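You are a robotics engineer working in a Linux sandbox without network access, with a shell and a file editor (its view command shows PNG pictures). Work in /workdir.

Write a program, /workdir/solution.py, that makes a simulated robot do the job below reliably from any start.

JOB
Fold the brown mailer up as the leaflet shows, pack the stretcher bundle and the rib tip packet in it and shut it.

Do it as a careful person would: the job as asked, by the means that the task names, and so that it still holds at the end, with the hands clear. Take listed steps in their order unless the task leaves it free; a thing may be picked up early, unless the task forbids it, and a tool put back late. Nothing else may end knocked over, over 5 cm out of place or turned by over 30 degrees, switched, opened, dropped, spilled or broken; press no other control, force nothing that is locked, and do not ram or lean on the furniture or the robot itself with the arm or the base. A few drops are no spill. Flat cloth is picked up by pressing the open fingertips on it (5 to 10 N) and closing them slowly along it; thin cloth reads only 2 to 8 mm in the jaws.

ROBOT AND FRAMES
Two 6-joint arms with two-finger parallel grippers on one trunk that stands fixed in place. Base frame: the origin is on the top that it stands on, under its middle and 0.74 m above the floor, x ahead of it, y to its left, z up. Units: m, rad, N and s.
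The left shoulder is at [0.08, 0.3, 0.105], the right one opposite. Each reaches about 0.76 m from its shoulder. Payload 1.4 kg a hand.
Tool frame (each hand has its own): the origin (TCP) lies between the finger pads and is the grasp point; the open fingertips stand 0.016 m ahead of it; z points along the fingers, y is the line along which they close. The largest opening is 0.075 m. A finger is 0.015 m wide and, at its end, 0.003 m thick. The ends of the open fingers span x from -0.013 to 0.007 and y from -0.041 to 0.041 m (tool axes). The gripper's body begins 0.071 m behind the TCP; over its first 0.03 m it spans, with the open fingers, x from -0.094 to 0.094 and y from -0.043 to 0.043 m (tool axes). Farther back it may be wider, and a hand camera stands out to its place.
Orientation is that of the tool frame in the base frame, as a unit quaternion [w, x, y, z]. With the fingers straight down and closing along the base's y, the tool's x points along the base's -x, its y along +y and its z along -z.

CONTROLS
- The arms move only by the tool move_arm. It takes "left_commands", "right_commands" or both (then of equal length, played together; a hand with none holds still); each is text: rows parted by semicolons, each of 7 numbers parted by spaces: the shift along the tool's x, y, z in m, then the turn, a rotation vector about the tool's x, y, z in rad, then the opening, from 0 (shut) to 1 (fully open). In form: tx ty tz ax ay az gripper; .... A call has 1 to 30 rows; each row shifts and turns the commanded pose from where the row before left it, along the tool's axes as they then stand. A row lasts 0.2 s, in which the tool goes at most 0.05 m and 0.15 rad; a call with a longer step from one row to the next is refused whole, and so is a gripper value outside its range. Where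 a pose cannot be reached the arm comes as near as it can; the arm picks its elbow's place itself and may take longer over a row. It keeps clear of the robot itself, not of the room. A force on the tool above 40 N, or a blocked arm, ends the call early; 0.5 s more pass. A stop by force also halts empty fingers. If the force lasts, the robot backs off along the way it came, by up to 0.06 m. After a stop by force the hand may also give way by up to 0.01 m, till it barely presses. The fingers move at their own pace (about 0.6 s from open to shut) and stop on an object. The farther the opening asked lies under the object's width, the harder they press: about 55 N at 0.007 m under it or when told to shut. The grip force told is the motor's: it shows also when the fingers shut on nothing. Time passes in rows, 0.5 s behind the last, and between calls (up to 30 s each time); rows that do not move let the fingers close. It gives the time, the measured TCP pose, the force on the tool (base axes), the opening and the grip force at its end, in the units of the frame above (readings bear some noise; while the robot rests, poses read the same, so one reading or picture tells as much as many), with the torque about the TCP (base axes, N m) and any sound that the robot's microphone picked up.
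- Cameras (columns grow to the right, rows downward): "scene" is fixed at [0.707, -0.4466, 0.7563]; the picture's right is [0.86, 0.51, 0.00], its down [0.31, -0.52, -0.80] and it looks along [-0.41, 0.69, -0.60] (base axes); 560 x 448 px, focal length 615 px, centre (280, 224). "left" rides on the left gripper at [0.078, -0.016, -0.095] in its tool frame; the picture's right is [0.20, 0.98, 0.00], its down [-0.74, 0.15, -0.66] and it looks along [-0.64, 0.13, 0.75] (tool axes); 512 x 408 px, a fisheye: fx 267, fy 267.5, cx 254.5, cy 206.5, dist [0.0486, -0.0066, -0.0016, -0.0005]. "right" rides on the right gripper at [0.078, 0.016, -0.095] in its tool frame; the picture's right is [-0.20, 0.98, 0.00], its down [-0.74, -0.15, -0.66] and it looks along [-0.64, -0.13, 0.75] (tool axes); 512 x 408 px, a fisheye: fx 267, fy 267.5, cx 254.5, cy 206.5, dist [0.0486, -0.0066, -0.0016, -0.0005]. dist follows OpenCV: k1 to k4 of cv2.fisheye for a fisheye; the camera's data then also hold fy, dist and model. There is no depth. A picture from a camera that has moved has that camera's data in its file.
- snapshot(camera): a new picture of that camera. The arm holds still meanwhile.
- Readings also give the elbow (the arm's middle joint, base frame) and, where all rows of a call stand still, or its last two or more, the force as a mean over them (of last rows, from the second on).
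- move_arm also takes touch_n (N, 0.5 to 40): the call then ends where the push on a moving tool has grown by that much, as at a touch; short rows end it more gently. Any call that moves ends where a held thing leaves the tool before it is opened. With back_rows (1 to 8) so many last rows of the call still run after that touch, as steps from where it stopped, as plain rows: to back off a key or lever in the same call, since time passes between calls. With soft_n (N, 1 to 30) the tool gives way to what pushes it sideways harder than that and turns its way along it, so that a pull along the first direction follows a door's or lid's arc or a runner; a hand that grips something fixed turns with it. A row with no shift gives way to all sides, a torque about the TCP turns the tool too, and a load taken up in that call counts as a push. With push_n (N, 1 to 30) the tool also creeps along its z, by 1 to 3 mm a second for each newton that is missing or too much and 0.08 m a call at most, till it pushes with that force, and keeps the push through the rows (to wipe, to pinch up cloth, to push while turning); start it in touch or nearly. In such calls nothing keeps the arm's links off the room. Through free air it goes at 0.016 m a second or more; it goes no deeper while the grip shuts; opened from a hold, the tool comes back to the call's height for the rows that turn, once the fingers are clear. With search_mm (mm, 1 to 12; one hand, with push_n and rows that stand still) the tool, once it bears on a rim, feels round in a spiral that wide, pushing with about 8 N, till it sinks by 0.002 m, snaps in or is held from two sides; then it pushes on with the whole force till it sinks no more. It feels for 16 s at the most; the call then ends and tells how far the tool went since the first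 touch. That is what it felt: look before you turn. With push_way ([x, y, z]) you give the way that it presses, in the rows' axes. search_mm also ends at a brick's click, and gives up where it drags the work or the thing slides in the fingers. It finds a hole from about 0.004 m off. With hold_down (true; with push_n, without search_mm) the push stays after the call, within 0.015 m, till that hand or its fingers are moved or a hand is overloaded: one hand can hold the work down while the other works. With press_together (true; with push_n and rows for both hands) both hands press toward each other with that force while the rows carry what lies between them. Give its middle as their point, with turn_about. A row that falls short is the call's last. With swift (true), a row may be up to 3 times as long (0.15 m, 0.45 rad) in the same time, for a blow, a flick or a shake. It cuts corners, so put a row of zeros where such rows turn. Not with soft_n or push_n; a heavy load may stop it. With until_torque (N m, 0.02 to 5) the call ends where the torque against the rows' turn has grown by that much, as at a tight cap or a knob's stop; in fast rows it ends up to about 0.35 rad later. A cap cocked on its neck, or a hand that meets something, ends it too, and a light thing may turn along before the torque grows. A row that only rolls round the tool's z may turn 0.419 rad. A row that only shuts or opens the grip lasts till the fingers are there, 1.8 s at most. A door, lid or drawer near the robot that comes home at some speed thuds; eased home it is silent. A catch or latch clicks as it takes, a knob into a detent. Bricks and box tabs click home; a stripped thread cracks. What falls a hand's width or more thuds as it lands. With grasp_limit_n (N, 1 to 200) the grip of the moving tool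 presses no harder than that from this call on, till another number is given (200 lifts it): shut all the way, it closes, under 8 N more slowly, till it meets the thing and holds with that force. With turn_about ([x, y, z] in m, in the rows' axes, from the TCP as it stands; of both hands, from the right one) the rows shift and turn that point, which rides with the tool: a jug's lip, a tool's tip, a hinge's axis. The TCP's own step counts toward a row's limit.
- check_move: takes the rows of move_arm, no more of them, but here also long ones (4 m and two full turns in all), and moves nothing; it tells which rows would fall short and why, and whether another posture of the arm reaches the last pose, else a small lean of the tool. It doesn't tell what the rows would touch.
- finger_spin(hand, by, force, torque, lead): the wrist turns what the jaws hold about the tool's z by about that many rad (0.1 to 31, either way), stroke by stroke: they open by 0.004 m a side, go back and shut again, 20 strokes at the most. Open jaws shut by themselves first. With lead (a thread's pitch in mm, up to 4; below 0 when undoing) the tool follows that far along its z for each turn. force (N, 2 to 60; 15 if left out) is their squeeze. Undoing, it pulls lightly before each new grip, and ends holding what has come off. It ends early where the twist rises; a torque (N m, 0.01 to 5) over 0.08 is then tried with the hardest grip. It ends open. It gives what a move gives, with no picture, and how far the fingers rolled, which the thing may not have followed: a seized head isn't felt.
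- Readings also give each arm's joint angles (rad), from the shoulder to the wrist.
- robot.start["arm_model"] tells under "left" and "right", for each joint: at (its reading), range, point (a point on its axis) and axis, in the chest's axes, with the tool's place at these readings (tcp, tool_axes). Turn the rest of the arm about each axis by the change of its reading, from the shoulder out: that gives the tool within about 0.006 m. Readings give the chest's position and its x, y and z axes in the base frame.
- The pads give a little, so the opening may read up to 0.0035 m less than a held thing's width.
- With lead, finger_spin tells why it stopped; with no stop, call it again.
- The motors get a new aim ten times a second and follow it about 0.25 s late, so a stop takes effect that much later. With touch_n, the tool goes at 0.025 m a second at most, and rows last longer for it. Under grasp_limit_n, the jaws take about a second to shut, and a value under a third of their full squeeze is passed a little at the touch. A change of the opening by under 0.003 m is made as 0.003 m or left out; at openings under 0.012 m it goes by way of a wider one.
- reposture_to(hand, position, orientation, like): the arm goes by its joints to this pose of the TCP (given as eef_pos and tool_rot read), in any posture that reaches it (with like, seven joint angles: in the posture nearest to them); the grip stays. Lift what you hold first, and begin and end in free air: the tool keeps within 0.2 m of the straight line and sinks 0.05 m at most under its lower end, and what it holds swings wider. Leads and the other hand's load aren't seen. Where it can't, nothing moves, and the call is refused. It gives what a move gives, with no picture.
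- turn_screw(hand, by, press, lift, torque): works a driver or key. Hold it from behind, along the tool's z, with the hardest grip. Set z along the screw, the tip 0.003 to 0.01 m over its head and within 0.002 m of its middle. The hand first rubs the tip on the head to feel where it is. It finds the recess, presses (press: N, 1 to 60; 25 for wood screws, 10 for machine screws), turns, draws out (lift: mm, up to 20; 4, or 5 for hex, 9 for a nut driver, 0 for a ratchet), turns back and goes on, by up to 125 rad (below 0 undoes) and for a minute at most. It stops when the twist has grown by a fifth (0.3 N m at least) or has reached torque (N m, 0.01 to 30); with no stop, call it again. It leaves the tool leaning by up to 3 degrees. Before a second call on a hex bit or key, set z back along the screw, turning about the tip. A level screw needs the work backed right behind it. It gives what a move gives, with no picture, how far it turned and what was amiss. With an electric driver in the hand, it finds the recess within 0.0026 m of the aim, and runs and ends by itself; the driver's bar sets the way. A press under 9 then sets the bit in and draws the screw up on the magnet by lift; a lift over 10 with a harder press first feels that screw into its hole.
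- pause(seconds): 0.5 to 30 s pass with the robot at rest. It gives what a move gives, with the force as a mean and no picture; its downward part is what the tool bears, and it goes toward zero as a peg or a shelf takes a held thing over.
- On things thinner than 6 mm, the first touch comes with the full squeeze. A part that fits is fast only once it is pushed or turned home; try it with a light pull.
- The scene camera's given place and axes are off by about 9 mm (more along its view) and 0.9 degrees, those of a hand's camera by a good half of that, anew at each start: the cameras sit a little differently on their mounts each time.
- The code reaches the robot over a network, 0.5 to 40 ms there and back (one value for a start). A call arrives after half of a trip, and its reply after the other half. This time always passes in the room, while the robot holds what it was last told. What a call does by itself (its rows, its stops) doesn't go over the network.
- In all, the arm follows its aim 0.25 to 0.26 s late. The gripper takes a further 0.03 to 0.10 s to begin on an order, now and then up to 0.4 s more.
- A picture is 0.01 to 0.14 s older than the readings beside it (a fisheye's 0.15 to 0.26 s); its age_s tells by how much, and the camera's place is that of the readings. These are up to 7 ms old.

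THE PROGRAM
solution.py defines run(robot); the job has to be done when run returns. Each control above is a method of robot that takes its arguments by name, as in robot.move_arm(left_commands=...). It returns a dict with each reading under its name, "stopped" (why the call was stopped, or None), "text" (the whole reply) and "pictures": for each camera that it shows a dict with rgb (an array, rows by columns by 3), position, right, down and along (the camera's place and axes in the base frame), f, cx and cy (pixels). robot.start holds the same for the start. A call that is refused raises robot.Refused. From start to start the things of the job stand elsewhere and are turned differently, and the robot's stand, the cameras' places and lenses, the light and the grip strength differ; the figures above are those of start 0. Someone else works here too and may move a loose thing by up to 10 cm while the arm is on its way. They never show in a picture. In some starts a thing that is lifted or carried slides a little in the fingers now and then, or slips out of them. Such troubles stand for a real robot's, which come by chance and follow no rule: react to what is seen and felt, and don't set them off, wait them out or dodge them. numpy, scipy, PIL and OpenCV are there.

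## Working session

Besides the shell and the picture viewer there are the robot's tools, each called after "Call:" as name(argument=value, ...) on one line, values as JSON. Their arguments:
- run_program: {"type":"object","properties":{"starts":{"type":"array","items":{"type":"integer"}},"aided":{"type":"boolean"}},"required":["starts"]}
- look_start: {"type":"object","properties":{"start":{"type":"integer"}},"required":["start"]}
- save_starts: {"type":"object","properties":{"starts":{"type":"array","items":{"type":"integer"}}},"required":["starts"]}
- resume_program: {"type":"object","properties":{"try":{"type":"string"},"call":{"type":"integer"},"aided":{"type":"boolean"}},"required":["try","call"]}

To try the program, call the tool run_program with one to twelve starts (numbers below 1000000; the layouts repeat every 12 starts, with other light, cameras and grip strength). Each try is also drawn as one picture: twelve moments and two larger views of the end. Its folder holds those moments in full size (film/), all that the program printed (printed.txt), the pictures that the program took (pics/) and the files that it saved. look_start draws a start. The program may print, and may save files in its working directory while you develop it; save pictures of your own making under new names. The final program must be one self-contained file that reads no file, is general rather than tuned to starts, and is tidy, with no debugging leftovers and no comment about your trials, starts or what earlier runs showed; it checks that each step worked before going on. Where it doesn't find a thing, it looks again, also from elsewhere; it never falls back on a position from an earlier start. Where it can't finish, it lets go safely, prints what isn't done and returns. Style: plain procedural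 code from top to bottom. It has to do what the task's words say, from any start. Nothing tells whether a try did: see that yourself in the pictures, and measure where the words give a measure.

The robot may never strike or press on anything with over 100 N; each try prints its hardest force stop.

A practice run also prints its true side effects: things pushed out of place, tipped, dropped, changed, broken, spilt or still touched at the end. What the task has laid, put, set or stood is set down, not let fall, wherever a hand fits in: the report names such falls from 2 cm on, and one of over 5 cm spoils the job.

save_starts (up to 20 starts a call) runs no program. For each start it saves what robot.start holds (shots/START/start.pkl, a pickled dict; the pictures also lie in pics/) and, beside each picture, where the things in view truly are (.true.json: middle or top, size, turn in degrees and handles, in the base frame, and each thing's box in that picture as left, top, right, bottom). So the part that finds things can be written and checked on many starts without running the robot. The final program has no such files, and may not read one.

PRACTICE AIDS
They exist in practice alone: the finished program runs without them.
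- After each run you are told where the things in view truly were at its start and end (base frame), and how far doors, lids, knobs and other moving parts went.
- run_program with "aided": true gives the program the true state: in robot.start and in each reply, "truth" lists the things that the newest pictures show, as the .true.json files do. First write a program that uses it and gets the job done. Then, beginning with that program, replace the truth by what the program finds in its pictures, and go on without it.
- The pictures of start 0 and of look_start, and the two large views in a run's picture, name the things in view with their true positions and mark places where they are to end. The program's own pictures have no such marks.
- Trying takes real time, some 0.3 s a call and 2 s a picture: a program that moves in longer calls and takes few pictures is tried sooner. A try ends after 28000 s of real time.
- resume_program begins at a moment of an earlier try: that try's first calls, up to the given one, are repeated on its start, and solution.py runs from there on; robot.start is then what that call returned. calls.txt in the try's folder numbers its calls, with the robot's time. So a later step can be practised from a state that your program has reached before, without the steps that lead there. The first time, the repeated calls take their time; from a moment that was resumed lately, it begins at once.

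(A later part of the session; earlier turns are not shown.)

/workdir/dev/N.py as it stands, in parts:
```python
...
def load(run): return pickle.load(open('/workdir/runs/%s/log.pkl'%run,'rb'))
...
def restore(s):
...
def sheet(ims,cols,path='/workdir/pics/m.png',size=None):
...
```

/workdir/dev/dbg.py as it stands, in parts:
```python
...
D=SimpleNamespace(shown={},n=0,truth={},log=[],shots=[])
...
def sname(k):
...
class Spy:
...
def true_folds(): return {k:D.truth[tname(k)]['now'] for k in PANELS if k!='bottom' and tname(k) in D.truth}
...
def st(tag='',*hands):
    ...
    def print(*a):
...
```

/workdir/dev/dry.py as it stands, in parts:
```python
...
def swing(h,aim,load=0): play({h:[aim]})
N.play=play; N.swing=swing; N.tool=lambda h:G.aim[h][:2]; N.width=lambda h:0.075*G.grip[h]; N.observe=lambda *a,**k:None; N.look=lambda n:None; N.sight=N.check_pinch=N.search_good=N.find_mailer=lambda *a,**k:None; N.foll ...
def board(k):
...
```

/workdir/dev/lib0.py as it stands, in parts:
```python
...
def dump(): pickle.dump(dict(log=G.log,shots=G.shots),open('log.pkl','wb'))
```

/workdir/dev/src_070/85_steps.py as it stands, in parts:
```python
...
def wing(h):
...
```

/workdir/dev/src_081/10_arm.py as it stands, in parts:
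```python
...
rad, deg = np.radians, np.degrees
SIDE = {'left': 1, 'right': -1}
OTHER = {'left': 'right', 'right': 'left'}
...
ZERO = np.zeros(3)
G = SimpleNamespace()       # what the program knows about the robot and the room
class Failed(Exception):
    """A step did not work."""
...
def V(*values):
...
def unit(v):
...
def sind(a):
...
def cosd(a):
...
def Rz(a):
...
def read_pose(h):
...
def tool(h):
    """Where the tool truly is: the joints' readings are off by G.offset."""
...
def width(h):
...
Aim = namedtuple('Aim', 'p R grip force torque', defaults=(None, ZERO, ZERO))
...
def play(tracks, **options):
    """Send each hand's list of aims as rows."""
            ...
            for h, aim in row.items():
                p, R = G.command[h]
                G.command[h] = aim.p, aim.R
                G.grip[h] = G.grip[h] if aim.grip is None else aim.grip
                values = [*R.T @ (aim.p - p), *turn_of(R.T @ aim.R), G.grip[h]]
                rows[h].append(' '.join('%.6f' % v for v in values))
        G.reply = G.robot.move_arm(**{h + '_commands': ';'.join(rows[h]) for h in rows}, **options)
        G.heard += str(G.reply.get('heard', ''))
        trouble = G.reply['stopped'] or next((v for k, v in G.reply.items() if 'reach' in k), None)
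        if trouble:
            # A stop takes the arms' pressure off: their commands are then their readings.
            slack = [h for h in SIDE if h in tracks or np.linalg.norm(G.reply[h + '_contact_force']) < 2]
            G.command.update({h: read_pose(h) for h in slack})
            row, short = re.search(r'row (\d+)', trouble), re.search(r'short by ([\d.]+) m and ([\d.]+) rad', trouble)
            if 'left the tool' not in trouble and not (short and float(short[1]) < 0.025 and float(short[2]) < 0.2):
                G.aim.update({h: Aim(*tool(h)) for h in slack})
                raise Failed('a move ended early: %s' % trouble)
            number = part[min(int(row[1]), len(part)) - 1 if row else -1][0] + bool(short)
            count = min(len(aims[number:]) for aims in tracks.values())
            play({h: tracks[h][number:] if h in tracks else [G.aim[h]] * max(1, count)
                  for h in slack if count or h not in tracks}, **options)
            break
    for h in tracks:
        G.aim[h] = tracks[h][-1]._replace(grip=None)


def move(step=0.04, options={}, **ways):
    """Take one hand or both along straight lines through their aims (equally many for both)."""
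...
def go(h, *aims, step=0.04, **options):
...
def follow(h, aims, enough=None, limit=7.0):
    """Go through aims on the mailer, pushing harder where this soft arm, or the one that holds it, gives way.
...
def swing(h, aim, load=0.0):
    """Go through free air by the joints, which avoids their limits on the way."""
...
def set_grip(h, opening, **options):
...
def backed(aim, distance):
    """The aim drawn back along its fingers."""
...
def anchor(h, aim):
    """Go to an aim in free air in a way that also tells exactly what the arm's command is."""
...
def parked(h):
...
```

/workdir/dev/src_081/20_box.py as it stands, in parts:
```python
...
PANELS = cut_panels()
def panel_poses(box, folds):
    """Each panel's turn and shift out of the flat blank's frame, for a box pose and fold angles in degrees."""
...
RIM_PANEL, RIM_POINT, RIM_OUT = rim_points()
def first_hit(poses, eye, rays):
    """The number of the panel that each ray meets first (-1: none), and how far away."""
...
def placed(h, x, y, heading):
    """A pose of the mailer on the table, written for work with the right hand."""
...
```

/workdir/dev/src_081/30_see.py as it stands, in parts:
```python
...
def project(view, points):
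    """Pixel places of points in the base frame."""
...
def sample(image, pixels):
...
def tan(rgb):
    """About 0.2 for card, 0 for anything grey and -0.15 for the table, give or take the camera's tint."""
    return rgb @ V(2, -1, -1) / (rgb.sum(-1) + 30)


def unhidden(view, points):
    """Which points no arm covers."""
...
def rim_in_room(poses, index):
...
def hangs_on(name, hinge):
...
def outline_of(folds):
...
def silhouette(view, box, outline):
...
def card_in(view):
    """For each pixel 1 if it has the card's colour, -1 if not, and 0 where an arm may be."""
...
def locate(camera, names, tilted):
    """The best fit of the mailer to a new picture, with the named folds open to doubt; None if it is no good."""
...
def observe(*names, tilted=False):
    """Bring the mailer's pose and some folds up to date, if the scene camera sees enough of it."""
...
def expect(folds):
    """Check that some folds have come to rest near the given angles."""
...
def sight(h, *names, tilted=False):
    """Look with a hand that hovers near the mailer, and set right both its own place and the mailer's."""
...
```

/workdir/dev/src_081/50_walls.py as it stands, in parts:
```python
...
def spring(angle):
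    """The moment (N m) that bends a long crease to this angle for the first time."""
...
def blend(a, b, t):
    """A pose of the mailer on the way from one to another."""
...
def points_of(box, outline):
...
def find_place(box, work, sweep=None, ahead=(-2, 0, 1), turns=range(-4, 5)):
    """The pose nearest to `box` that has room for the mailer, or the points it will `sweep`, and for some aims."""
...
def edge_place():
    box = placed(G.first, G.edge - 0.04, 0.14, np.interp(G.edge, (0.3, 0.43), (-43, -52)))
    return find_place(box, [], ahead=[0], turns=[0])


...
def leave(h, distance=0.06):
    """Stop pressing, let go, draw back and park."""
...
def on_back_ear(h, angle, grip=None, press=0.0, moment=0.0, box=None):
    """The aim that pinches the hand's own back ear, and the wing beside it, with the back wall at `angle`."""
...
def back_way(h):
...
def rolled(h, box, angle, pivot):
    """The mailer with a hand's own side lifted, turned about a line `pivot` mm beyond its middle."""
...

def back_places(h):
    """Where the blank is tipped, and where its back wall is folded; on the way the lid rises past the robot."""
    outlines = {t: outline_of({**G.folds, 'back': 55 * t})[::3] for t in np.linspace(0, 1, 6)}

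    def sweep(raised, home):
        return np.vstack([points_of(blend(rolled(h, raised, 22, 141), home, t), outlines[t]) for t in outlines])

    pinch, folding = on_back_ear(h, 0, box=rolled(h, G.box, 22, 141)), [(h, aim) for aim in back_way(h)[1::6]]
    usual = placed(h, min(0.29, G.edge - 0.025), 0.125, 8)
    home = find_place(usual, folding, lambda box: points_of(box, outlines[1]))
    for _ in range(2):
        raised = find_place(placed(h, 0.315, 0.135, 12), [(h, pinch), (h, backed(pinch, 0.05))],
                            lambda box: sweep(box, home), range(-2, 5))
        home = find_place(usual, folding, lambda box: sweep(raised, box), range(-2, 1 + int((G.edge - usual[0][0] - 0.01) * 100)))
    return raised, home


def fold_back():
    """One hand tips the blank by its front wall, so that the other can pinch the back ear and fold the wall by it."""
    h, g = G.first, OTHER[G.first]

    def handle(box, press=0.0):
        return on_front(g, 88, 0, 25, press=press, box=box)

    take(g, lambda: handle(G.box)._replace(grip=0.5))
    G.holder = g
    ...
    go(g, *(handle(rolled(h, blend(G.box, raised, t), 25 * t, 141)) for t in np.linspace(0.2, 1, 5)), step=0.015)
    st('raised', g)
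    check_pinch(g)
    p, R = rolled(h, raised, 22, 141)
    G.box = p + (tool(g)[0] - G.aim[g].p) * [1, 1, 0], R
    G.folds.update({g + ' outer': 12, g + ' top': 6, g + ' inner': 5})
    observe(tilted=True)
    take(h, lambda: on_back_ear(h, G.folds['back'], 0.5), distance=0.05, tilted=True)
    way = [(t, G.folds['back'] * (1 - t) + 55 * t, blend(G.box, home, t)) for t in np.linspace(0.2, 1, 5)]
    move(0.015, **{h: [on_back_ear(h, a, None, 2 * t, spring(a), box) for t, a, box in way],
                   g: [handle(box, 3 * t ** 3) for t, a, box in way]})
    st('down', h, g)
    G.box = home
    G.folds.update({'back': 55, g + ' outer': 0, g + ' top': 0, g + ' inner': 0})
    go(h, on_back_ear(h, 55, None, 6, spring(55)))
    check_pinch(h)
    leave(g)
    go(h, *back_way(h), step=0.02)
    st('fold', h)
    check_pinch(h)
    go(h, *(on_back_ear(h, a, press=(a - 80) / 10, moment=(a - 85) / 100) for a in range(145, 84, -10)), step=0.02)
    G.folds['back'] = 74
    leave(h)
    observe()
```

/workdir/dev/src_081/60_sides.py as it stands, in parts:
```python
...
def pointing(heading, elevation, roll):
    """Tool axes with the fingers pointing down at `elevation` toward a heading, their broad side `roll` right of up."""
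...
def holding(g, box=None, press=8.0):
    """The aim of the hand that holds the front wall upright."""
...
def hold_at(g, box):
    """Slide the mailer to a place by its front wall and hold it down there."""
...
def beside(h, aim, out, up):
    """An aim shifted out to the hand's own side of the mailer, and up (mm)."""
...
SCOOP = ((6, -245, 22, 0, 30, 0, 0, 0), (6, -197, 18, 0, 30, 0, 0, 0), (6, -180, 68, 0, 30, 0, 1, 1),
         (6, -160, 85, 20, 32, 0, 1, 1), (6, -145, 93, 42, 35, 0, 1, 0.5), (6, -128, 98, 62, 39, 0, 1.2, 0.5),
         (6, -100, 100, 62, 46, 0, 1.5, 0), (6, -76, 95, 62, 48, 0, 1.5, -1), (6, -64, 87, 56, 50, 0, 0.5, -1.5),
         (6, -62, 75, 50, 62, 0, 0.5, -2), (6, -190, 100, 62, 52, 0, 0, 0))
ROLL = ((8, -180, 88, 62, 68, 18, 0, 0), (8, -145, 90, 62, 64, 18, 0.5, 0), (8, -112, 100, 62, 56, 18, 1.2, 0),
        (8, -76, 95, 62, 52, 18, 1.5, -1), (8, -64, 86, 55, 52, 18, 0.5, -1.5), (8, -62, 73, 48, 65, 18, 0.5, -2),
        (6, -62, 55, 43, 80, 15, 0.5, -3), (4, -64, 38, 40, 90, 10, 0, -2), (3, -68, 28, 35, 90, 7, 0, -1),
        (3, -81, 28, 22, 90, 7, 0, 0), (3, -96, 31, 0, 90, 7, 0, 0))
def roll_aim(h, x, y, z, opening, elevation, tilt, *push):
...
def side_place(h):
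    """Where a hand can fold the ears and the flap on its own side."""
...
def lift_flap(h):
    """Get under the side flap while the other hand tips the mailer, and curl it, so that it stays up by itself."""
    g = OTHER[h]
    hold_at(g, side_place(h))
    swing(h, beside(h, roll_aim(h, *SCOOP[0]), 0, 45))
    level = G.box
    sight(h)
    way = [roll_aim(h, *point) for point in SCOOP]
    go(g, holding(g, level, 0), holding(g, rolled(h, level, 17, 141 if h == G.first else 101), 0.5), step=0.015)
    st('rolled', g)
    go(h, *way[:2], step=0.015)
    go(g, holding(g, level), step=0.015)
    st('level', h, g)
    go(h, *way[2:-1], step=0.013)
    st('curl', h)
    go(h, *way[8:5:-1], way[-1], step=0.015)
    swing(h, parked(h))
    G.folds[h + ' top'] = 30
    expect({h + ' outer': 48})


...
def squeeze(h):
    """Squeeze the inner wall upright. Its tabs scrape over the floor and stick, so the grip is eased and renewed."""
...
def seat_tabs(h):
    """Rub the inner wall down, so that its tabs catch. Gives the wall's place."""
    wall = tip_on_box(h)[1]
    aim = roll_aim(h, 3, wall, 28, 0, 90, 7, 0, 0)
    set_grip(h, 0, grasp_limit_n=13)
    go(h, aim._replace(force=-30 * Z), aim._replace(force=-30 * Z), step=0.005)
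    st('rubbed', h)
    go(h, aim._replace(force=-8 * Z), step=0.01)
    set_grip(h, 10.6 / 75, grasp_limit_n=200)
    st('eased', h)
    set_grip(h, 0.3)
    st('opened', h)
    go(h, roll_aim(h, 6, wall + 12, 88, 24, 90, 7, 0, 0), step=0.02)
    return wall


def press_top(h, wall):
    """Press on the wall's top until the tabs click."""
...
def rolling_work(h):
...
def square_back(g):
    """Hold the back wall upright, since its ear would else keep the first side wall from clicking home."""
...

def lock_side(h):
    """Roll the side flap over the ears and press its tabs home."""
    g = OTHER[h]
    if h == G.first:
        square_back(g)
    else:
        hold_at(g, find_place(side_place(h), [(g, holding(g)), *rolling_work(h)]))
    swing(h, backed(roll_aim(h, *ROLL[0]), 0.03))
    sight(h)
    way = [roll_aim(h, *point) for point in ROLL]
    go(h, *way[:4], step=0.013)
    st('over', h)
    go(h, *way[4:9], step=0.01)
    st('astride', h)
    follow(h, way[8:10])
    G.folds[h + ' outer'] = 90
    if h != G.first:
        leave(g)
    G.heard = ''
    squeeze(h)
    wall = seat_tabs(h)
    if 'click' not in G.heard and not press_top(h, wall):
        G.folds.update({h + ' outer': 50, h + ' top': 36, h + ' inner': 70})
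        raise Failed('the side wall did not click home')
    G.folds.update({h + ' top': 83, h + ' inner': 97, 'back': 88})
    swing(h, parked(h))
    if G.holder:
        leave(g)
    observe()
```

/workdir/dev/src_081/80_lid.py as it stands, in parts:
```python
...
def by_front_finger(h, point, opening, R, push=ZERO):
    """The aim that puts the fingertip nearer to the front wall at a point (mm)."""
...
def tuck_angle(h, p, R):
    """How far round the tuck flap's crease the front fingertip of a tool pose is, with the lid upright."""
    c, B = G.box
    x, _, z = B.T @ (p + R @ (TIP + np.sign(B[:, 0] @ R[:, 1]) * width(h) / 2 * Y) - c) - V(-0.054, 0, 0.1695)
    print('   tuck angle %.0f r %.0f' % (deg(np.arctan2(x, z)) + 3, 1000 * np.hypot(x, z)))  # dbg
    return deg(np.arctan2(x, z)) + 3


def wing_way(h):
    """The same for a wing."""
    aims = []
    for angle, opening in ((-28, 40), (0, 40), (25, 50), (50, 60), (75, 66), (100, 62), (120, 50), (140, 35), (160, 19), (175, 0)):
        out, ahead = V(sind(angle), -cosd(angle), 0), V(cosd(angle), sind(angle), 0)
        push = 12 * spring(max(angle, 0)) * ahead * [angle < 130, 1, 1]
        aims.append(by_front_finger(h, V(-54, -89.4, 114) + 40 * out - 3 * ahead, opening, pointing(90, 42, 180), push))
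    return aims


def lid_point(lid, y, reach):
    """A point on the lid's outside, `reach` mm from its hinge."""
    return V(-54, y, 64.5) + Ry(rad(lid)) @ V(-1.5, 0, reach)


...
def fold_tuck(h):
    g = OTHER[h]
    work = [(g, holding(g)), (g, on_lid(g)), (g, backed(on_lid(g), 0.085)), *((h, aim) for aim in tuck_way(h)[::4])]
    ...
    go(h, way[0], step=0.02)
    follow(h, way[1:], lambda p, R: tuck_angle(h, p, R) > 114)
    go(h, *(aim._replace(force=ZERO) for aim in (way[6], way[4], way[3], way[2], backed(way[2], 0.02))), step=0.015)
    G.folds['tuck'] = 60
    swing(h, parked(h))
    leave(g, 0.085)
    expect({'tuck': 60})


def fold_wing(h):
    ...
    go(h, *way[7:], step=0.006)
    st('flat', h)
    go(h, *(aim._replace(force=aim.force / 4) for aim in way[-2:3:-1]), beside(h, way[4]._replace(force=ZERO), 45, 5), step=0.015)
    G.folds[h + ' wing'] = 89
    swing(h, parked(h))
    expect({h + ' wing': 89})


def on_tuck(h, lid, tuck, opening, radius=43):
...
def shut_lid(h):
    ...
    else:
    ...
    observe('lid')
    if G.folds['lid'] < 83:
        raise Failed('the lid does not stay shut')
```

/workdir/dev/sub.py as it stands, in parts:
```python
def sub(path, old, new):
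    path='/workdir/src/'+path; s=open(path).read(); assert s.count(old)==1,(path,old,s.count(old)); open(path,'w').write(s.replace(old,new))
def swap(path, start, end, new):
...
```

```bash
cd /workdir/dev
python3 - <<'E'
from sub import *
import re
# ---- stops
swap('10_arm.py',"        trouble = G.reply['stopped'] or next(","    for h in tracks:\n        G.aim[h] = tracks[h][-1]",'''        stop = G.reply['stopped'] or ''
        trouble = stop or next((str(v) for k, v in G.reply.items() if 'reach' in k), None)
        if trouble:
            found, short = re.search(r'row (\\d+)', trouble), re.search(r'short by ([\\d.]+) m and ([\\d.]+) rad', trouble)
            number, row = part[min(int(found[1]), len(part)) - 1 if found else -1]
            # A stop takes the arms' pressure off: their commands are then their readings.
            slack = [h for h in SIDE if h in tracks or stop and np.linalg.norm(G.reply[h + '_contact_force']) < 2]
            G.command.update({h: read_pose(h) for h in slack})
            if short and float(short[1]) < 0.001:
                G.command.update({h: (row[h].p, G.command[h][1]) for h in tracks})
            push = max(np.linalg.norm(aims[number].force) for aims in tracks.values())
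            if short and float(short[1]) < 0.025 and float(short[2]) < 0.2 or stop and push > (3 if 'blocked' in stop else 15):
                number += 1         # near enough, or pressing as it should
            elif 'left the tool' not in stop:
                G.aim.update({h: Aim(*tool(h)) for h in slack})
                raise Failed('a move ended early: %s' % trouble)
            count = min(len(aims[number:]) for aims in tracks.values())
            play({h: tracks[h][number:] if h in tracks else [G.aim[h]] * max(1, count)
                  for h in slack if count or h not in tracks}, **options)
            break
''')
sub('10_arm.py',"if 'left the tool' not in stop","XX") if 0 else None
open('/workdir/src/10_arm.py','a').write('''

def park(h):
    swing(h, parked(h))
    if np.linalg.norm(G.command[h][0] - read_pose(h)[0]) > 0.007:
        anchor(h, parked(h))
''')
for f in ('40_start.py','50_walls.py','60_sides.py','70_goods.py','80_lid.py','85_steps.py'):
    p='/workdir/src/'+f; s=open(p).read(); s=re.sub(r'swing\((\w+), parked\(\1\)\)',r'park(\1)',s); open(p,'w').write(s)

# ---- edge place
sub('50_walls.py','''    box = placed(G.first, G.edge - 0.04, 0.14, np.interp(G.edge, (0.3, 0.43), (-43, -52)))
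    return find_place(box, [], ahead=[0], turns=[0])
''','''    """Where the front wall can be pinched, with room for the blank to turn there."""
    def sweep(box):
        return np.vstack([points_of((box[0], Rz(-SIDE[G.first] * rad(turn)) @ box[1]), outline) for turn in range(0, 31, 5)])

    outline = outline_of(G.folds)[::3]
    return find_place(placed(G.first, G.edge - 0.04, 0.14, np.interp(G.edge, (0.3, 0.43), (-43, -52))), [], sweep, [0], [0])
''')

# ---- back wall
swap('50_walls.py','def back_places(h):','def fold_back():','''def way_down(h, tipped, home):
    """The tipped mailer's poses on its way down to the table, each with the share of that way.

    Its far side is lifted first, since the table bends the ear and the flap there up into each other's way."""
    lifted = rolled(h, tipped, -8, -120)
    return [(0, lifted)] + [(t, blend(lifted, home, t)) for t in np.linspace(0.2, 1, 5)]


def back_places(h):
    """Where the blank is tipped, and where its back wall is folded; on the way the lid rises past the robot."""
    outlines = [outline_of({**G.folds, 'back': 55 * t})[::3] for t, _ in way_down(h, G.box, G.box)]

    def sweep(raised, home):
        way = way_down(h, rolled(h, raised, 22, 141), home)
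        return np.vstack([points_of(box, outline) for (_, box), outline in zip(way, outlines)])

    pinch, folding = on_back_ear(h, 0, box=rolled(h, G.box, 22, 141)), [(h, aim) for aim in back_way(h)[1::6]]
    tipping = [(h, pinch), (h, backed(pinch, 0.05))]
    usual = placed(h, min(0.29, G.edge - 0.025), 0.125, 8)
    home = find_place(usual, folding, lambda box: points_of(box, outlines[-1]))
    for _ in range(2):
        raised = find_place(placed(h, 0.315, 0.135, 12), tipping, lambda box: sweep(box, home), range(-2, 5))
        home = find_place(usual, folding, lambda box: sweep(raised, box), range(-2, 1 + int((G.edge - usual[0][0] - 0.01) * 100)))
    return raised, home


''')
sub('50_walls.py','''    way = [(t, G.folds['back'] * (1 - t) + 55 * t, blend(G.box, home, t)) for t in np.linspace(0.2, 1, 5)]
    move(0.015, **{h: [on_back_ear(h, a, None, 2 * t, spring(a), box) for t, a, box in way],
''','''    way = [(t, max(0, G.folds['back']) * (1 - t) + 55 * t, box) for t, box in way_down(h, G.box, home)]
    move(0.012, **{h: [on_back_ear(h, a, None, 2 * t ** 3 + spring(a) / 0.1, spring(a), box) for t, a, box in way],
''')
sub('50_walls.py','''    go(h, on_back_ear(h, 55, None, 6, spring(55)))
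''','')

# ---- side lock
sub('60_sides.py','''    go(h, aim._replace(force=-30 * Z), aim._replace(force=-30 * Z), step=0.005)
    st('rubbed', h)
    go(h, aim._replace(force=-8 * Z), step=0.01)
    set_grip(h, 10.6 / 75, grasp_limit_n=200)
    st('eased', h)
    set_grip(h, 0.3)
''','''    for push in (23, 30):
        if 'click' not in G.heard:
            go(h, aim._replace(force=-push * Z), aim._replace(force=-push * Z), step=0.005)
            st('rubbed', h)
    go(h, aim._replace(force=ZERO if 'click' in G.heard else -8 * Z), step=0.01)
    set_grip(h, 10.6 / 75, grasp_limit_n=200)
    st('eased', h)
    set_grip(h, 0.3)
''')
sub('60_sides.py','''    g = OTHER[h]
    hold_at(g, side_place(h))
    swing(h, beside(h, roll_aim(h, *SCOOP[0]), 0, 45))
''','''    g, G.heard = OTHER[h], ''
    hold_at(g, side_place(h))
    swing(h, beside(h, roll_aim(h, *SCOOP[0]), 0, 45))
''')
swap('60_sides.py','def lock_side(h):',None,'''def roll_flap(h):
    """Roll the side flap over the ears, until the fingers stand astride the wall."""
    g = OTHER[h]
    if h == G.first:
        square_back(g)
    else:
        hold_at(g, find_place(side_place(h), [(g, holding(g)), *rolling_work(h)]))
    swing(h, backed(roll_aim(h, *ROLL[0]), 0.03))
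    sight(h)
    way = [roll_aim(h, *point) for point in ROLL]
    go(h, *way[:4], step=0.013)
    st('over', h)
    go(h, *way[4:9], step=0.01)
    st('astride', h)
    follow(h, way[8:10])
    G.folds[h + ' outer'] = 90
    if h != G.first:
        leave(g)


def lock_side(h):
    """Roll the side flap in and press its tabs home."""
    if 'click' not in G.heard:
        roll_flap(h)
        squeeze(h)
        wall = seat_tabs(h)
        if 'click' not in G.heard and not press_top(h, wall):
            G.folds.update({h + ' outer': 50, h + ' top': 36, h + ' inner': 70})
            raise Failed('the side wall did not click home')
    G.folds.update({h + ' outer': 90, h + ' top': 83, h + ' inner': 97, 'back': 88})
    park(h)
    if G.holder:
        leave(G.holder)
    observe()
''')

# ---- wing, tuck, lid
swap('80_lid.py','def wing_way(h):','def lid_point','''def wing_way(h):
    """The same for a wing. The lid gives way to the push, so the finger goes ahead by a lead (mm)."""
    aims = []
    for angle, opening, lead in ((-28, 40, 0), (0, 40, 2), (25, 50, 10), (50, 60, 14), (75, 66, 13), (100, 62, 6),
                                 (120, 50, 0), (140, 35, 0), (160, 19, 0), (175, 0, 0)):
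        out, ahead = V(sind(angle), -cosd(angle), 0), V(cosd(angle), sind(angle), 0)
        push = 12 * spring(max(angle, 0)) * ahead * [angle < 130, 1, 1]
        aims.append(by_front_finger(h, V(lead - 54, -89.4, 114) + 41 * out - 3 * ahead, opening, pointing(90, 42, 180), push))
    return aims


''')
sub('80_lid.py','''    st('flat', h)
''','''    st('flat', h)
    pinched = width(h)
''')
sub('80_lid.py','''    G.folds[h + ' wing'] = 89
    park(h)
    expect(''','''    G.folds[h + ' wing'] = 89
    park(h)
    if not 0.005 < pinched < 0.012:
        raise Failed('the fingers have missed the wing')
    expect(''')
sub('80_lid.py','''    """How far round the tuck flap's crease the front fingertip of a tool pose is, with the lid upright."""''',
'''    """How far the front fingertip of a tool pose has pushed the tuck flap over, with the lid upright."""''')
sub('80_lid.py','''1000 * np.hypot(x, z)))  # dbg
    return deg(np.arctan2(x, z)) + 3
''','''1000 * np.hypot(x, z)))  # dbg
    return deg(np.arctan2(x, z)) + 3 if np.hypot(x, z) > 0.03 else 0
''')
sub('80_lid.py',"    follow(h, way[1:], lambda p, R: tuck_angle(h, p, R) > 114)\n","    folded = follow(h, way[1:], lambda p, R: tuck_angle(h, p, R) > 114)\n")
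sub('80_lid.py',"""    leave(g, 0.085)
    expect(""","""    leave(g, 0.085)
    if not folded:
        raise Failed('the finger did not get round with the tuck flap')
    expect(""")
sub('80_lid.py',"G.folds['lid'] < 83","G.folds['lid'] < 74")
sub('30_see.py','''give or take the camera's tint."""
    return rgb @ V(2, -1, -1) / (rgb.sum(-1) + 30)''','''give or take the camera's tint."""
    r, g, b = np.moveaxis(rgb, -1, 0)
    r = np.where(r > 243, np.maximum(r, 2 * g - b), r)      # in bright light the red is cut off first
    return (2 * r - g - b) / (r + g + b + 30)''')
E
cd /workdir; grep -h "tuck angle" runs/081_*/log.txt | awk '{printf "%s/%s ", $3,$5; if ($3>114) print ""}' | cut -c1-200; grep -hE "^[0-9]+ (behind|wing|flat)" runs/081_start{108,113,111,50}/log.txt | cut -c1-170
```

```text
-1/40 27/43 37/42 67/41 96/41 105/45 115/54 
-1/41 27/43 37/44 71/42 95/43 104/43 115/52 
-3/27 36/34 42/36 54/32 68/30 81/27 103/22 105/22 109/22 166/35 
-1/39 27/42 36/42 66/42 93/41 103/42 113/53 122/52 
-13/24 33/30 41/33 51/32 73/26 94/21 97/21 131/23 
2/43 32/44 42/43 65/39 94/38 107/42 118/53 
-1/40 27/43 41/45 70/44 96/44 104/44 114/50 -2/42 28/44 39/45 70/44 95/44 105/44 119/49 
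300 behind box 270,-7,0 th -20 | | l tip [-93 125 114] err [2 1 0] 0deg w40.0
301 wing box 276,-11,0 th -23 |fw=91 l=13 lt=53 Liw=97 Llw=10 | l tip [-60  68 117] err [-17  -4   2] 4deg w49.7
302 flat box 277,-11,0 th -23 |l=11 | l tip [-48  50 116] err [0 0 2] 1deg w0.0
317 behind box 275,2,0 th 13 | | r tip [ -95 -125  111] err [ 0 -2 -3] 1deg w40.3
318 wing box 276,2,0 th 14 |l=-2 Rlw=141 | r tip [-51 -69 113] err [-8  3 -1] 2deg w49.7
319 flat box 276,2,0 th 14 |Rlw=172 | r tip [-46 -53 114] err [ 1 -3  0] 1deg w7.6
326 behind box 243,-6,0 th -19 | | l tip [-98 125 114] err [-2  2  0] 1deg w40.0
327 wing box 242,-6,0 th -19 |Llw=138 | l tip [-53  69 116] err [-10  -3   1] 2deg w50.6
328 flat box 242,-6,0 th -19 |Llw=172 | l tip [-47  52 117] err [0 2 3] 2deg w7.3
344 behind box 249,-1,0 th 19 |fw=91 | r tip [ -97 -128  115] err [-1 -5  1] 1deg w39.6
345 wing box 247,3,0 th 18 |l=-3 Rlw=131 | r tip [-53 -72 113] err [-9  0 -1] 2deg w49.7
346 flat box 247,3,0 th 18 |Rlw=172 | r tip [-45 -58 115] err [ 2 -8  1] 2deg w5.9
312 behind box 273,-7,0 th -21 | | l tip [-93 124 117] err [2 0 3] 0deg w40.0
313 wing box 273,-7,0 th -21 |Llw=138 | l tip [-51  64 118] err [-8 -8  4] 3deg w50.5
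314 flat box 273,-7,0 th -21 |l=2 Llw=172 | l tip [-46  49 118] err [1 0 4] 2deg w7.8
329 behind box 276,-1,0 th 19 | | r tip [ -97 -125  112] err [-1 -2 -2] 0deg w40.5
330 wing box 276,-1,0 th 19 |l=-2 Rlw=136 | r tip [-53 -68 113] err [-10   4  -1] 3deg w49.8
331 flat box 276,0,0 th 19 |Rlw=172 | r tip [-46 -52 114] err [ 2 -3  0] 1deg w6.9
324 behind box 267,-6,0 th -22 | | l tip [-96 126 111] err [-1  3 -3] 0deg w40.0
325 wing box 267,-7,0 th -22 |Llw=141 | l tip [-52  69 113] err [-9 -3 -1] 3deg w50.5
326 flat box 266,-7,0 th -21 |Llw=172 | l tip [-46  54 115] err [2 5 1] 2deg w7.3
341 behind box 275,-1,0 th 12 |fw=91 | r tip [ -94 -125  112] err [ 2 -1 -1] 1deg w40.4
342 wing box 280,9,0 th 13 |bw=91 l=10 Rlw=24 | r tip [-60 -68 111] err [-17   4  -3] 5deg w50.3
343 flat box 280,9,0 th 13 |l=4 | r tip [-47 -49 115] err [0 1 1] 1deg w0.0
```

```bash
cd /workdir/dev && cat z2.py; nproc; time python3 dry.py 12 0 1 2 3 4 5 6 7 8 9 10 11 2>&1 | cut -c1-260
```

```text
"""re-run locate on the saved shots with the new conventions; prints the bad ones"""
from N import *
import N,sys
def patch(s):
    F=G.folds; T=true_folds()
    for k in SIDE:
        if T.get('front',0)>60 and F[k+' front ear']==0: F[k+' front ear']=-14
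        if F[k+' inner']==90: F[k+' top'],F[k+' inner']=83,97
    if F['front']>40: F['front']=88
    if s['obs'][2]:
        h=G.first; g=OTHER[h]
        if s['name']=='scene':
            R=G.box[1]; flat=(G.box[0]+R@for_hand(h,.141*Y,R)[0],None); B=Rz(rad(heading_of(R))); flat=(flat[0]-B@for_hand(h,.141*Y,R)[0],B)
            G.box=rolled(h,flat,22,141); G.box=(G.box[0]+(tool(g)[0]-G.aim[g].p)*[1,1,0],G.box[1])
        else: G.box=D.last
        F.update({g+' outer':12,g+' top':6,g+' inner':5,g+' back ear':4,'back':0})
only=sys.argv[1]
for run in sys.argv[2:]:
  for s in load(run)['shots']:
    if not s.get('obs'): continue
    if only=='tilted' and not s['obs'][2]: continue
    if only=='flat' and s['obs'][2]: continue
    v=restore(s); patch(s); N.look=lambda n:v; T=true_box(); F=true_folds(); b=G.box
    if abs(F.get('lid',0))>10 or abs(F.get('tuck',0))>10 and F.get('left wing',0)<50 or T[0][0]>.5: 
        D.last=b; continue
    names=s['obs'][1]
    f=locate(s['name'],names,s['obs'][2]); D.last=G.box
    e=1000*(G.box[0]-T[0]); ye=deg(turn_of(G.box[1]@T[1].T)); fe={sname(n):round(G.folds[n]-F[n]) for n in names if n in F and abs(G.folds[n]-F[n])>5}
    if only=='tilted' or not f or np.linalg.norm(e)>(8 if s['name']!='scene' else 5) or abs(ye[2])>3 or fe:
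        print(run[-2:],s['n'],s['name'][0],s['tag'][4:],'prior',(1000*(b[0]-T[0])).round().astype(int),'->',(e.round().astype(int),ye.round(1)) if f else 'NO',fe,'%d/%d'%(f.support,f.traced) if f else '',[g is f for g in D.tries].index(True) if f else '')
2
Traceback (most recent call last):
  File "/workdir/dev/dry.py", line 62, in <module>
    for tag,o in run_layout(k).items():
                 ~~~~~~~~~~^^^
  File "/workdir/dev/dry.py", line 44, in run_layout
    try: step(*args)
         ~~~~^^^^^^^
  File "/workdir/src/50_walls.py", line 202, in fold_front
    leave(h)
    ~~~~~^^^
  File "/workdir/src/50_walls.py", line 175, in leave
    park(h)
    ~~~~^^^
  File "/workdir/src/10_arm.py", line 402, in park
    if np.linalg.norm(G.command[h][0] - read_pose(h)[0]) > 0.007:
                      ^^^^^^^^^
AttributeError: 'types.SimpleNamespace' object has no attribute 'command'
real	0m0.557s
user	0m0.671s
sys	0m0.054s
```

```bash
cd /workdir/dev && wc -l ../src/*.py src_081/*.py | head -20; sed -i 's/N.play=play; N.swing=swing;/N.play=play; N.swing=swing; N.park=lambda h:swing(h,parked(h));/' dry.py; sed -i 's/N.width=lambda h:0.075\*G.grip\[h\]/N.width=lambda h:0.075*G.grip[h] or 0.007/' dry.py; time python3 dry.py 12 0 1 2 3 4 5 6 7 8 9 10 11 2>&1 | cut -c1-260
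```

```text
   403 ../src/10_arm.py
   111 ../src/20_box.py
   324 ../src/30_see.py
   141 ../src/40_start.py
   283 ../src/50_walls.py
   239 ../src/60_sides.py
   180 ../src/70_goods.py
   146 ../src/80_lid.py
    58 ../src/85_steps.py
    16 ../src/90_run.py
   391 src_081/10_arm.py
   111 src_081/20_box.py
   322 src_081/30_see.py
   141 src_081/40_start.py
   271 src_081/50_walls.py
   232 src_081/60_sides.py
   180 src_081/70_goods.py
   140 src_081/80_lid.py
    58 src_081/85_steps.py
    16 src_081/90_run.py
layout 0 edge 0.405  
   places: ['back wall 0,0,0:-5', 'back wall 0,0,0:-5', 'back wall 0,0,0:-5', 'back wall 0,0,0:-5']
layout 1 edge 0.305 
   the right flap: room -1(r:lift_flap)
   the tuck flap: room -9(r:leave)
   the right wing: room 11(r:swing) 
   places: ['front wall 0,-20,0:-20', 'front wall 0,-20,0:-21', 'back wall 10,0,-5:-14', 'back wall 10,0,-5:-14', 'back wall 10,0,-5:-14', 'left ears 10,-20,-10:-32', 'left flap 10,-20,-10:-32', 'right ears 0,-60,-5:-62', 'right flap 0,-60,-5:-62', 'rib tip pa
layout 2 edge 0.355  
   places: ['back wall 0,0,0:-5', 'back wall 0,0,0:-5', 'back wall 0,0,0:-5', 'back wall 0,0,0:-5']
layout 3 edge 0.355  
   places: ['back wall 0,0,0:-5', 'back wall 0,0,0:-5', 'back wall 0,0,0:-5', 'back wall 0,0,0:-5']
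layout 4 edge 0.355 
   the rib tip packet: room 2(l:run_layout) 
   places: ['back wall 0,0,0:-5', 'back wall 0,0,0:-5', 'back wall 0,0,0:-5', 'back wall 0,0,0:-5']
layout 5 edge 0.308  
   places: ['back wall 10,0,5:-14', 'back wall 10,0,5:-14', 'right flap 10,0,0:-10']
layout 6 edge 0.358  
   places: ['back wall 0,0,0:-5', 'back wall 0,0,0:-5', 'back wall 0,0,0:-5', 'back wall 0,0,0:-5']
layout 7 edge 0.358  
   places: ['back wall 0,0,0:-5', 'back wall 0,0,0:-5', 'back wall 0,0,0:-5', 'back wall 0,0,0:-5']
layout 8 edge 0.405  
   places: ['back wall 0,0,0:-5', 'back wall 0,0,0:-5', 'back wall 0,0,0:-5', 'back wall 0,0,0:-5']
layout 9 edge 0.405 
   the stretcher bundle: room -2(l:run_layout) 
   places: ['front wall 0,-30,0:-30', 'back wall 0,0,0:-5', 'back wall 0,0,0:-5', 'back wall 0,0,0:-5', 'back wall 0,0,0:-5']
layout 10 edge 0.355 
   the back wall: hand-board 5(l:run_layout) 
   places: ['back wall 0,-40,10:-45', 'back wall 20,10,0:-22', 'back wall 0,-40,10:-45', 'back wall 20,10,0:-22', 'back wall 0,-40,10:-45', 'left ears 10,-40,-10:-46', 'left flap 10,-40,-10:-46', 'right ears 0,-40,-5:-41', 'right flap 0,-40,-5:-41', 'rib tip p
layout 11 edge 0.355  
   places: ['back wall 0,0,0:-5', 'back wall 0,0,0:-5', 'back wall 0,0,0:-5', 'back wall 0,0,0:-5']
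real	0m39.599s
user	0m39.748s
sys	0m0.036s
```

```bash
cd /workdir/dev && cat > z5.py <<'E'
"""expect() offline: after the fold (as logged) and on the last scene shot before it"""
from N import *
import N,sys
from multiprocessing import Pool
def cases(run):
    out=[]; prev=None
    for s in load(run)['shots']:
        if s['name']!='scene' or not s.get('obs'): continue
        names=s['obs'][1]
        if names and all(s['state']['folds'][n] in (90,48,60,89) for n in names):
            out.append((run,s,None))
            if prev is not None and not prev['obs'][2] and names!=('lid',): out.append((run,prev,{n:s['state']['folds'][n] for n in names}))
        prev=s
    return out
def test(c):
    run,s,fake=c
    v=restore(s); N.look=lambda n:v; F=true_folds()
    names=tuple(fake) if fake else s['obs'][1]; G.folds.update(fake or {}); want=dict(G.folds)
    if abs(F['lid']-G.folds['lid'])>20 and 'lid' not in names: return None
    f=locate('scene',names,False)
    return [(run[9:],s['n'],sname(n),want[n],round(F[n]),round(G.folds[n]) if f else None,bool(fake)) for n in names]
if __name__=='__main__':
    C=[c for r in sys.argv[1:] for c in cases(r)]
    R=[x for r in Pool(2).map(test,C) if r for x in r]
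    for kind in ('fe','be','ow','lt','lw','l'):
        K=[x for x in R if x[2].lstrip('LR')==kind]
        for label,sel in (('held',lambda x:x[4]>=x[3]-25),('not ',lambda x:x[4]<x[3]-25)):
            S=[x for x in K if sel(x)]; bad=[x for x in S if (x[5] is None) or (x[5]>=x[3]-25)!=sel(x)*(label=='held')]
            print(kind,label,len(S),'maxerr',max([abs(x[5]-x[4]) for x in S if x not in bad] or [0]),'bad',' '.join('%s/%d/%s:%d->%s'%(x[0],x[1],x[2],x[4],x[5]) for x in bad))
E
time python3 z5.py $(cd ../runs; ls -d 081_* 080_*)
```

```text
fe held 20 maxerr 2 bad 
fe not  20 maxerr 0 bad 108/117/Rfe:-13->90 108/178/Lfe:-13->90 111/130/Rfe:-14->90 111/191/Lfe:-14->90 112/115/Rfe:-13->89 112/178/Lfe:-14->90 113/138/Rfe:-14->90 113/199/Lfe:-13->90 126/134/Rfe:-13->90 126/195/Lfe:-11->90 131/117/Rfe:-14->90 131/178/Lfe:-13->90 49/131/Lfe:-13->90 49/197/Rfe:-14->90 50/140/Rfe:-12->90 50/201/Lfe:-12->90 55/137/Rfe:-12->90 55/198/Lfe:-12->90 57/389/Rfe:-13->90 57/450/Lfe:-13->90
be held 20 maxerr 5 bad 
be not  20 maxerr 4 bad 111/130/Rbe:-1->90 111/191/Lbe:-2->90 112/178/Lbe:0->90 113/138/Rbe:1->90 113/199/Lbe:-1->90 126/134/Rbe:1->90 126/195/Lbe:-2->90 131/117/Rbe:1->90 131/178/Lbe:-2->90 49/131/Lbe:1->90 49/197/Rbe:0->90 50/201/Lbe:-1->90 55/137/Rbe:1->90 55/198/Lbe:0->90 57/389/Rbe:-1->90 57/450/Lbe:-2->90
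ow held 20 maxerr 6 bad 
ow not  20 maxerr 5 bad 111/144/Row:0->46 112/129/Row:0->39 126/148/Row:0->48 131/131/Row:0->37 55/151/Row:0->48 57/403/Row:0->69
lt held 7 maxerr 4 bad 
lt not  11 maxerr 14 bad 112/294/lt:5->60
lw held 13 maxerr 5 bad 
lw not  19 maxerr 15 bad 59/312/Rlw:1->89 108/305/Llw:7->95 108/297/Llw:-2->95 108/314/Rlw:0->89 111/326/Rlw:0->89 112/317/Rlw:0->87 113/323/Llw:0->90 113/341/Rlw:1->89 126/347/Llw:18->89 126/339/Llw:-9->89 126/357/Rlw:1->89 50/346/Rlw:22->89 50/338/Rlw:0->89 57/603/Llw:1->89
l held 8 maxerr 8 bad 
l not  1 maxerr 2 bad 
real	1m6.243s
user	2m5.367s
sys	0m1.253s
```

```bash
cd /workdir/dev && cat > b1.py <<'E'
from N import *
ims=[]
for r,ns in (('081_start111',(130,144,191,326)),('081_start126',(134,148,195,347)),('081_start112',(115,129,294,317))):
    L=load(r)
    for n in ns:
        s=[s for s in L['shots'] if s['n']==n][0]; v=restore(s); u,w=project(v,G.box[0]+0.05*Z)
        ims.append(cv2.resize(cv2.getRectSubPix(v.camera['rgb'],(230,210),(float(u),float(w))),None,fx=1.7,fy=1.7,interpolation=cv2.INTER_CUBIC))
sheet(ims,4)
E
python3 b1.py
```

```text
(no output)
```

View /workdir/pics/m.png

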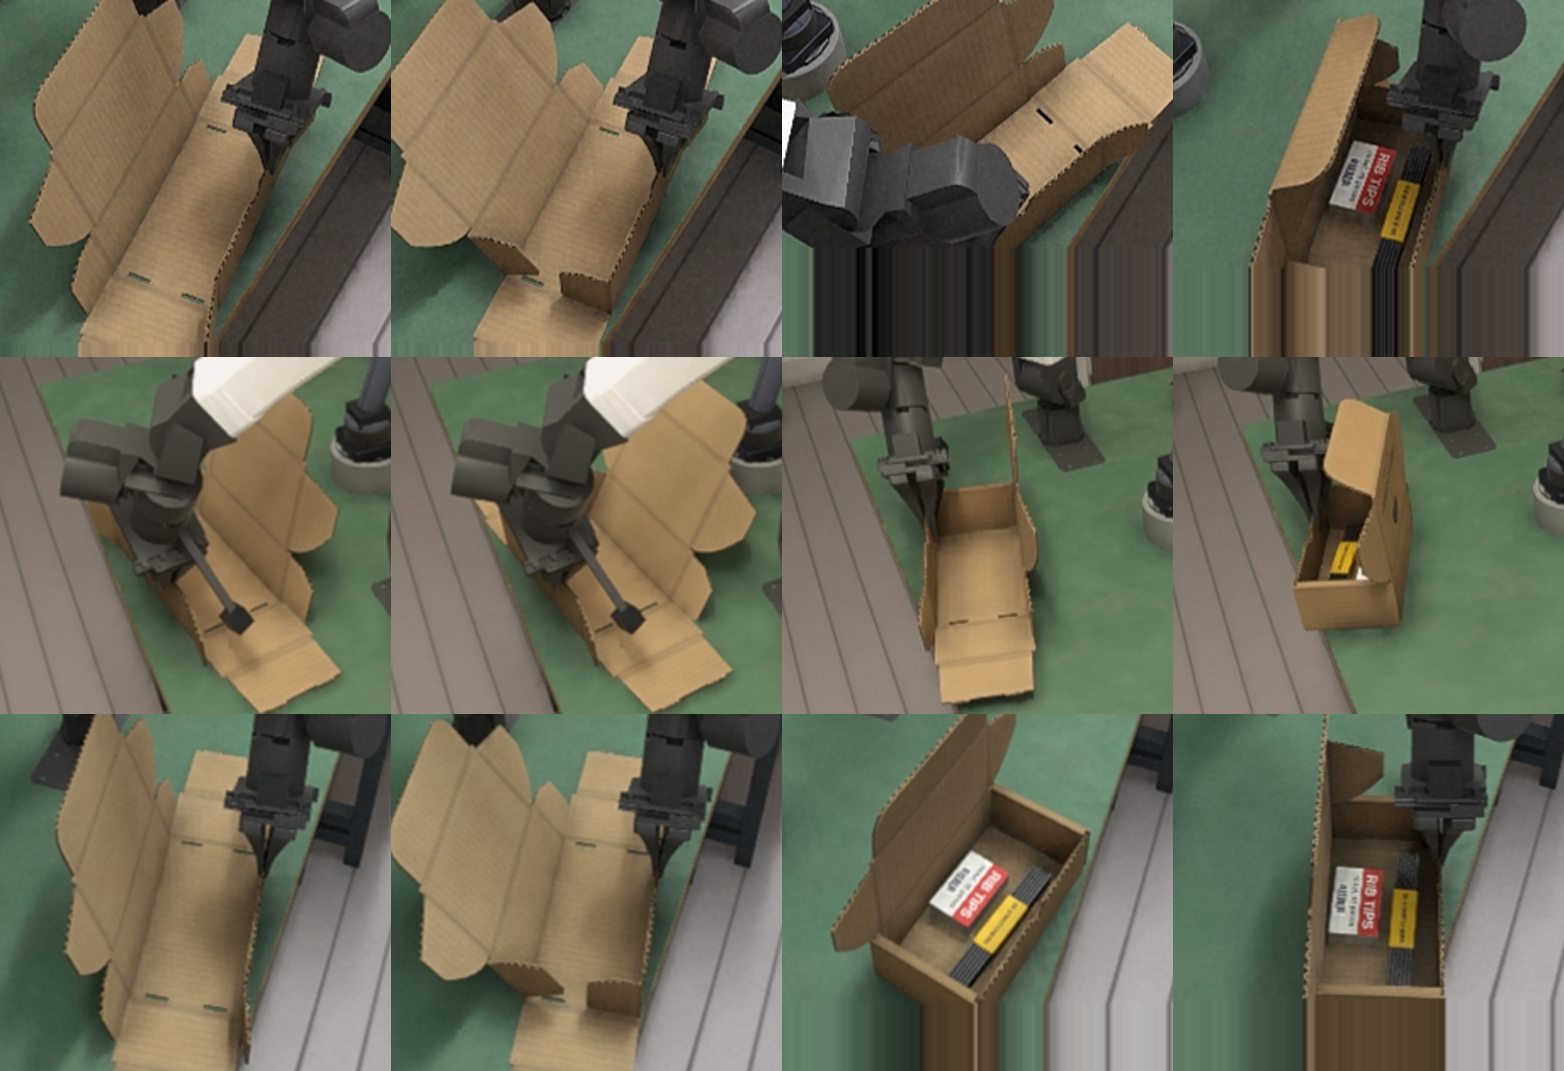

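```bash
cd /workdir/dev && cat > z6.py <<'E'
"""scores of fold angles by silhouette and rim edges, for tuning"""
from z5 import *
def rim_contrast(view, box, folds, hinge):
    poses = panel_poses(box, folds)
    own = np.array([hangs_on(name, hinge) for name in PANELS])[RIM_PANEL] & FREE_RIM
    points, out, normal = rim_in_room(poses, own)
    far = np.linalg.norm(points - view.p, axis=1)
    pixels = project(view, points)
    across = unit(project(view, points + 0.001 * np.cross(normal, out)) - pixels)[:, ::-1] * [-1, 1]
    profile = sample(view.rgb, pixels[:, None] + np.arange(-2.5, 2.6)[:, None] * across[:, None])
    shown = unhidden(view, points) & (first_hit(poses, view.p, unit(points - view.p))[1] > far - 0.006) & (profile.sum(-1).min(1) > 25)
    return np.ptp(np.log(profile[shown] + 10), axis=1).max(-1)
flat=panel_poses((ZERO,np.eye(3)),{}); P=RIM_POINT+0.001*RIM_OUT
FREE_RIM=first_hit(flat,Z,unit(P-Z))[0]<0
def test2(c):
    run,s,fake=c
    v=restore(s); N.look=lambda n:v; F=true_folds()
    names=tuple(fake) if fake else s['obs'][1]; G.folds.update(fake or {}); want=dict(G.folds)
    if abs(F['lid']-G.folds['lid'])>20 and 'lid' not in names: return []
    N.search_folds=lambda view,card,box,folds,names:folds
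    card=card_in(v); f=locate('scene',names,False)
    if not f: f=max(D.tries,key=lambda f:f.support)
    out=[]; area=(np.linalg.norm(f.box[0]-v.p)/v.camera['f'])**2
    for n in names:
        A=[f.folds[n]]+list(range(-15,100,4))
        out.append((run[9:],s['n'],sname(n),want[n],round(F[n]),A,[area*card[silhouette(v,f.box,outline_of({**f.folds,n:a}))].sum() for a in A],[rim_contrast(v,f.box,{**f.folds,n:a},n) for a in A]))
    return out
if __name__=='__main__':
    C=[c for r in sys.argv[1:] for c in cases(r)]
    pickle.dump([x for r in Pool(2).map(test2,C) for x in r],open('/tmp/z6.pkl','wb'))
E
time python3 z6.py $(cd ../runs; ls -d 081_* 080_*)
cat > z7.py <<'E'
import pickle,numpy as np,itertools
R=pickle.load(open('/tmp/z6.pkl','rb'))
def run(thr,w,lam,bonus,show=False):
    fa=miss=0; s=''
    for run,n,name,want,true,A,S,C in R:
        sc=[lam*S[i]+np.clip((C[i]-thr)/w,-1,1).sum()+bonus*(A[i]>=want-25) for i in range(len(A))]
        a=A[int(np.argmax(sc))]; held=true>=want-25
        m=max(x for x,b in zip(sc,A) if b>=want-25)-max(x for x,b in zip(sc,A) if b<want-25)
        if held and a<want-25: fa+=1
        if not held and a>=want-25: miss+=1
        if (held and m<8) or (not held and m>0): s+=' %s/%d/%s:%d->%d(%.0f)'%(run,n,name,true,a,m)
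    if show: print(s)
    return fa,miss
res=[(run(*p),p) for p in itertools.product((0.1,0.15,0.2,0.25,0.3),(0.03,0.1),(0,1e4,2e4,4e4,8e4),(0,5,10))]
res.sort(key=lambda r:4*r[0][0]+r[0][1]); print(len(R),res[:14]); run(*res[0][1],True)
E
python3 z7.py
```

```text
179 [((3, 8), (0.15, 0.03, 20000.0, 10)), ((3, 9), (0.15, 0.1, 20000.0, 10)), ((3, 9), (0.15, 0.1, 40000.0, 10)), ((3, 9), (0.2, 0.1, 20000.0, 10)), ((3, 10), (0.1, 0.03, 20000.0, 10)), ((3, 10), (0.1, 0.03, 40000.0, 10)), ((3, 10), (0.15, 0.03, 10000.0, 10)), ((3, 10), (0.2, 0.03, 10000.0, 10)), ((3, 10), (0.2, 0.03, 20000.0, 10)), ((3, 10), (0.2, 0.1, 10000.0, 10)), ((3, 11), (0.1, 0.03, 10000.0, 10)), ((3, 11), (0.15, 0.1, 10000.0, 10)), ((2, 16), (0.15, 0.1, 0, 10)), ((3, 12), (0.2, 0.03, 0, 10))]
 112/129/Row:0->25(9) 113/150/Rfe:91->-7(-10) 113/138/Rbe:1->90(9) 113/211/Lfe:91->97(3) 113/211/Lbe:90->85(6) 113/323/Llw:0->73(8) 113/349/Rlw:88->93(0) 113/341/Rlw:1->89(1) 126/146/Rfe:91->-7(-4) 126/146/Rbe:86->90(8) 126/134/Rbe:1->89(4) 126/207/Lbe:90->97(7) 126/339/Llw:-9->65(8) 126/357/Rlw:1->65(9) 131/190/Lfe:91->90(2) 49/143/Lfe:91->97(1) 49/208/Rfe:92->77(6) 49/197/Rbe:0->90(10) 55/149/Rfe:91->-7(-0)
real	1m20.092s
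user	2m32.037s
sys	0m0.876s
```

```bash
cd /workdir/dev && cat >> z7.py <<'E'
print()
for lam in (1e4,2e4,3e4):
  for b in (15,20,25,30): print(lam,b,run(0.15,0.05,lam,b))
run(0.15,0.05,2e4,25,True)
E
python3 z7.py | tail -13 | cut -c1-1500
```

```text
10000.0 15 (1, 13)
10000.0 20 (0, 16)
10000.0 25 (0, 20)
10000.0 30 (0, 26)
20000.0 15 (1, 13)
20000.0 20 (0, 16)
20000.0 25 (0, 18)
20000.0 30 (0, 19)
30000.0 15 (1, 11)
30000.0 20 (1, 15)
30000.0 25 (0, 16)
30000.0 30 (0, 19)
 111/144/Row:0->25(12) 112/129/Row:0->25(25) 112/317/Rlw:0->81(6) 112/373/l:52->85(10) 113/150/Rfe:91->65(5) 113/138/Rfe:-14->90(1) 113/138/Rbe:1->90(24) 113/323/Llw:0->73(23) 113/341/Rlw:1->89(16) 126/134/Rfe:-13->90(8) 126/134/Rbe:1->89(19) 126/148/Row:0->69(4) 126/347/Llw:18->65(11) 126/339/Llw:-9->65(23) 126/357/Rlw:1->65(24) 49/197/Rbe:0->90(25) 55/137/Rfe:-12->90(13) 55/137/Rbe:1->65(8) 55/151/Row:0->81(15)
```

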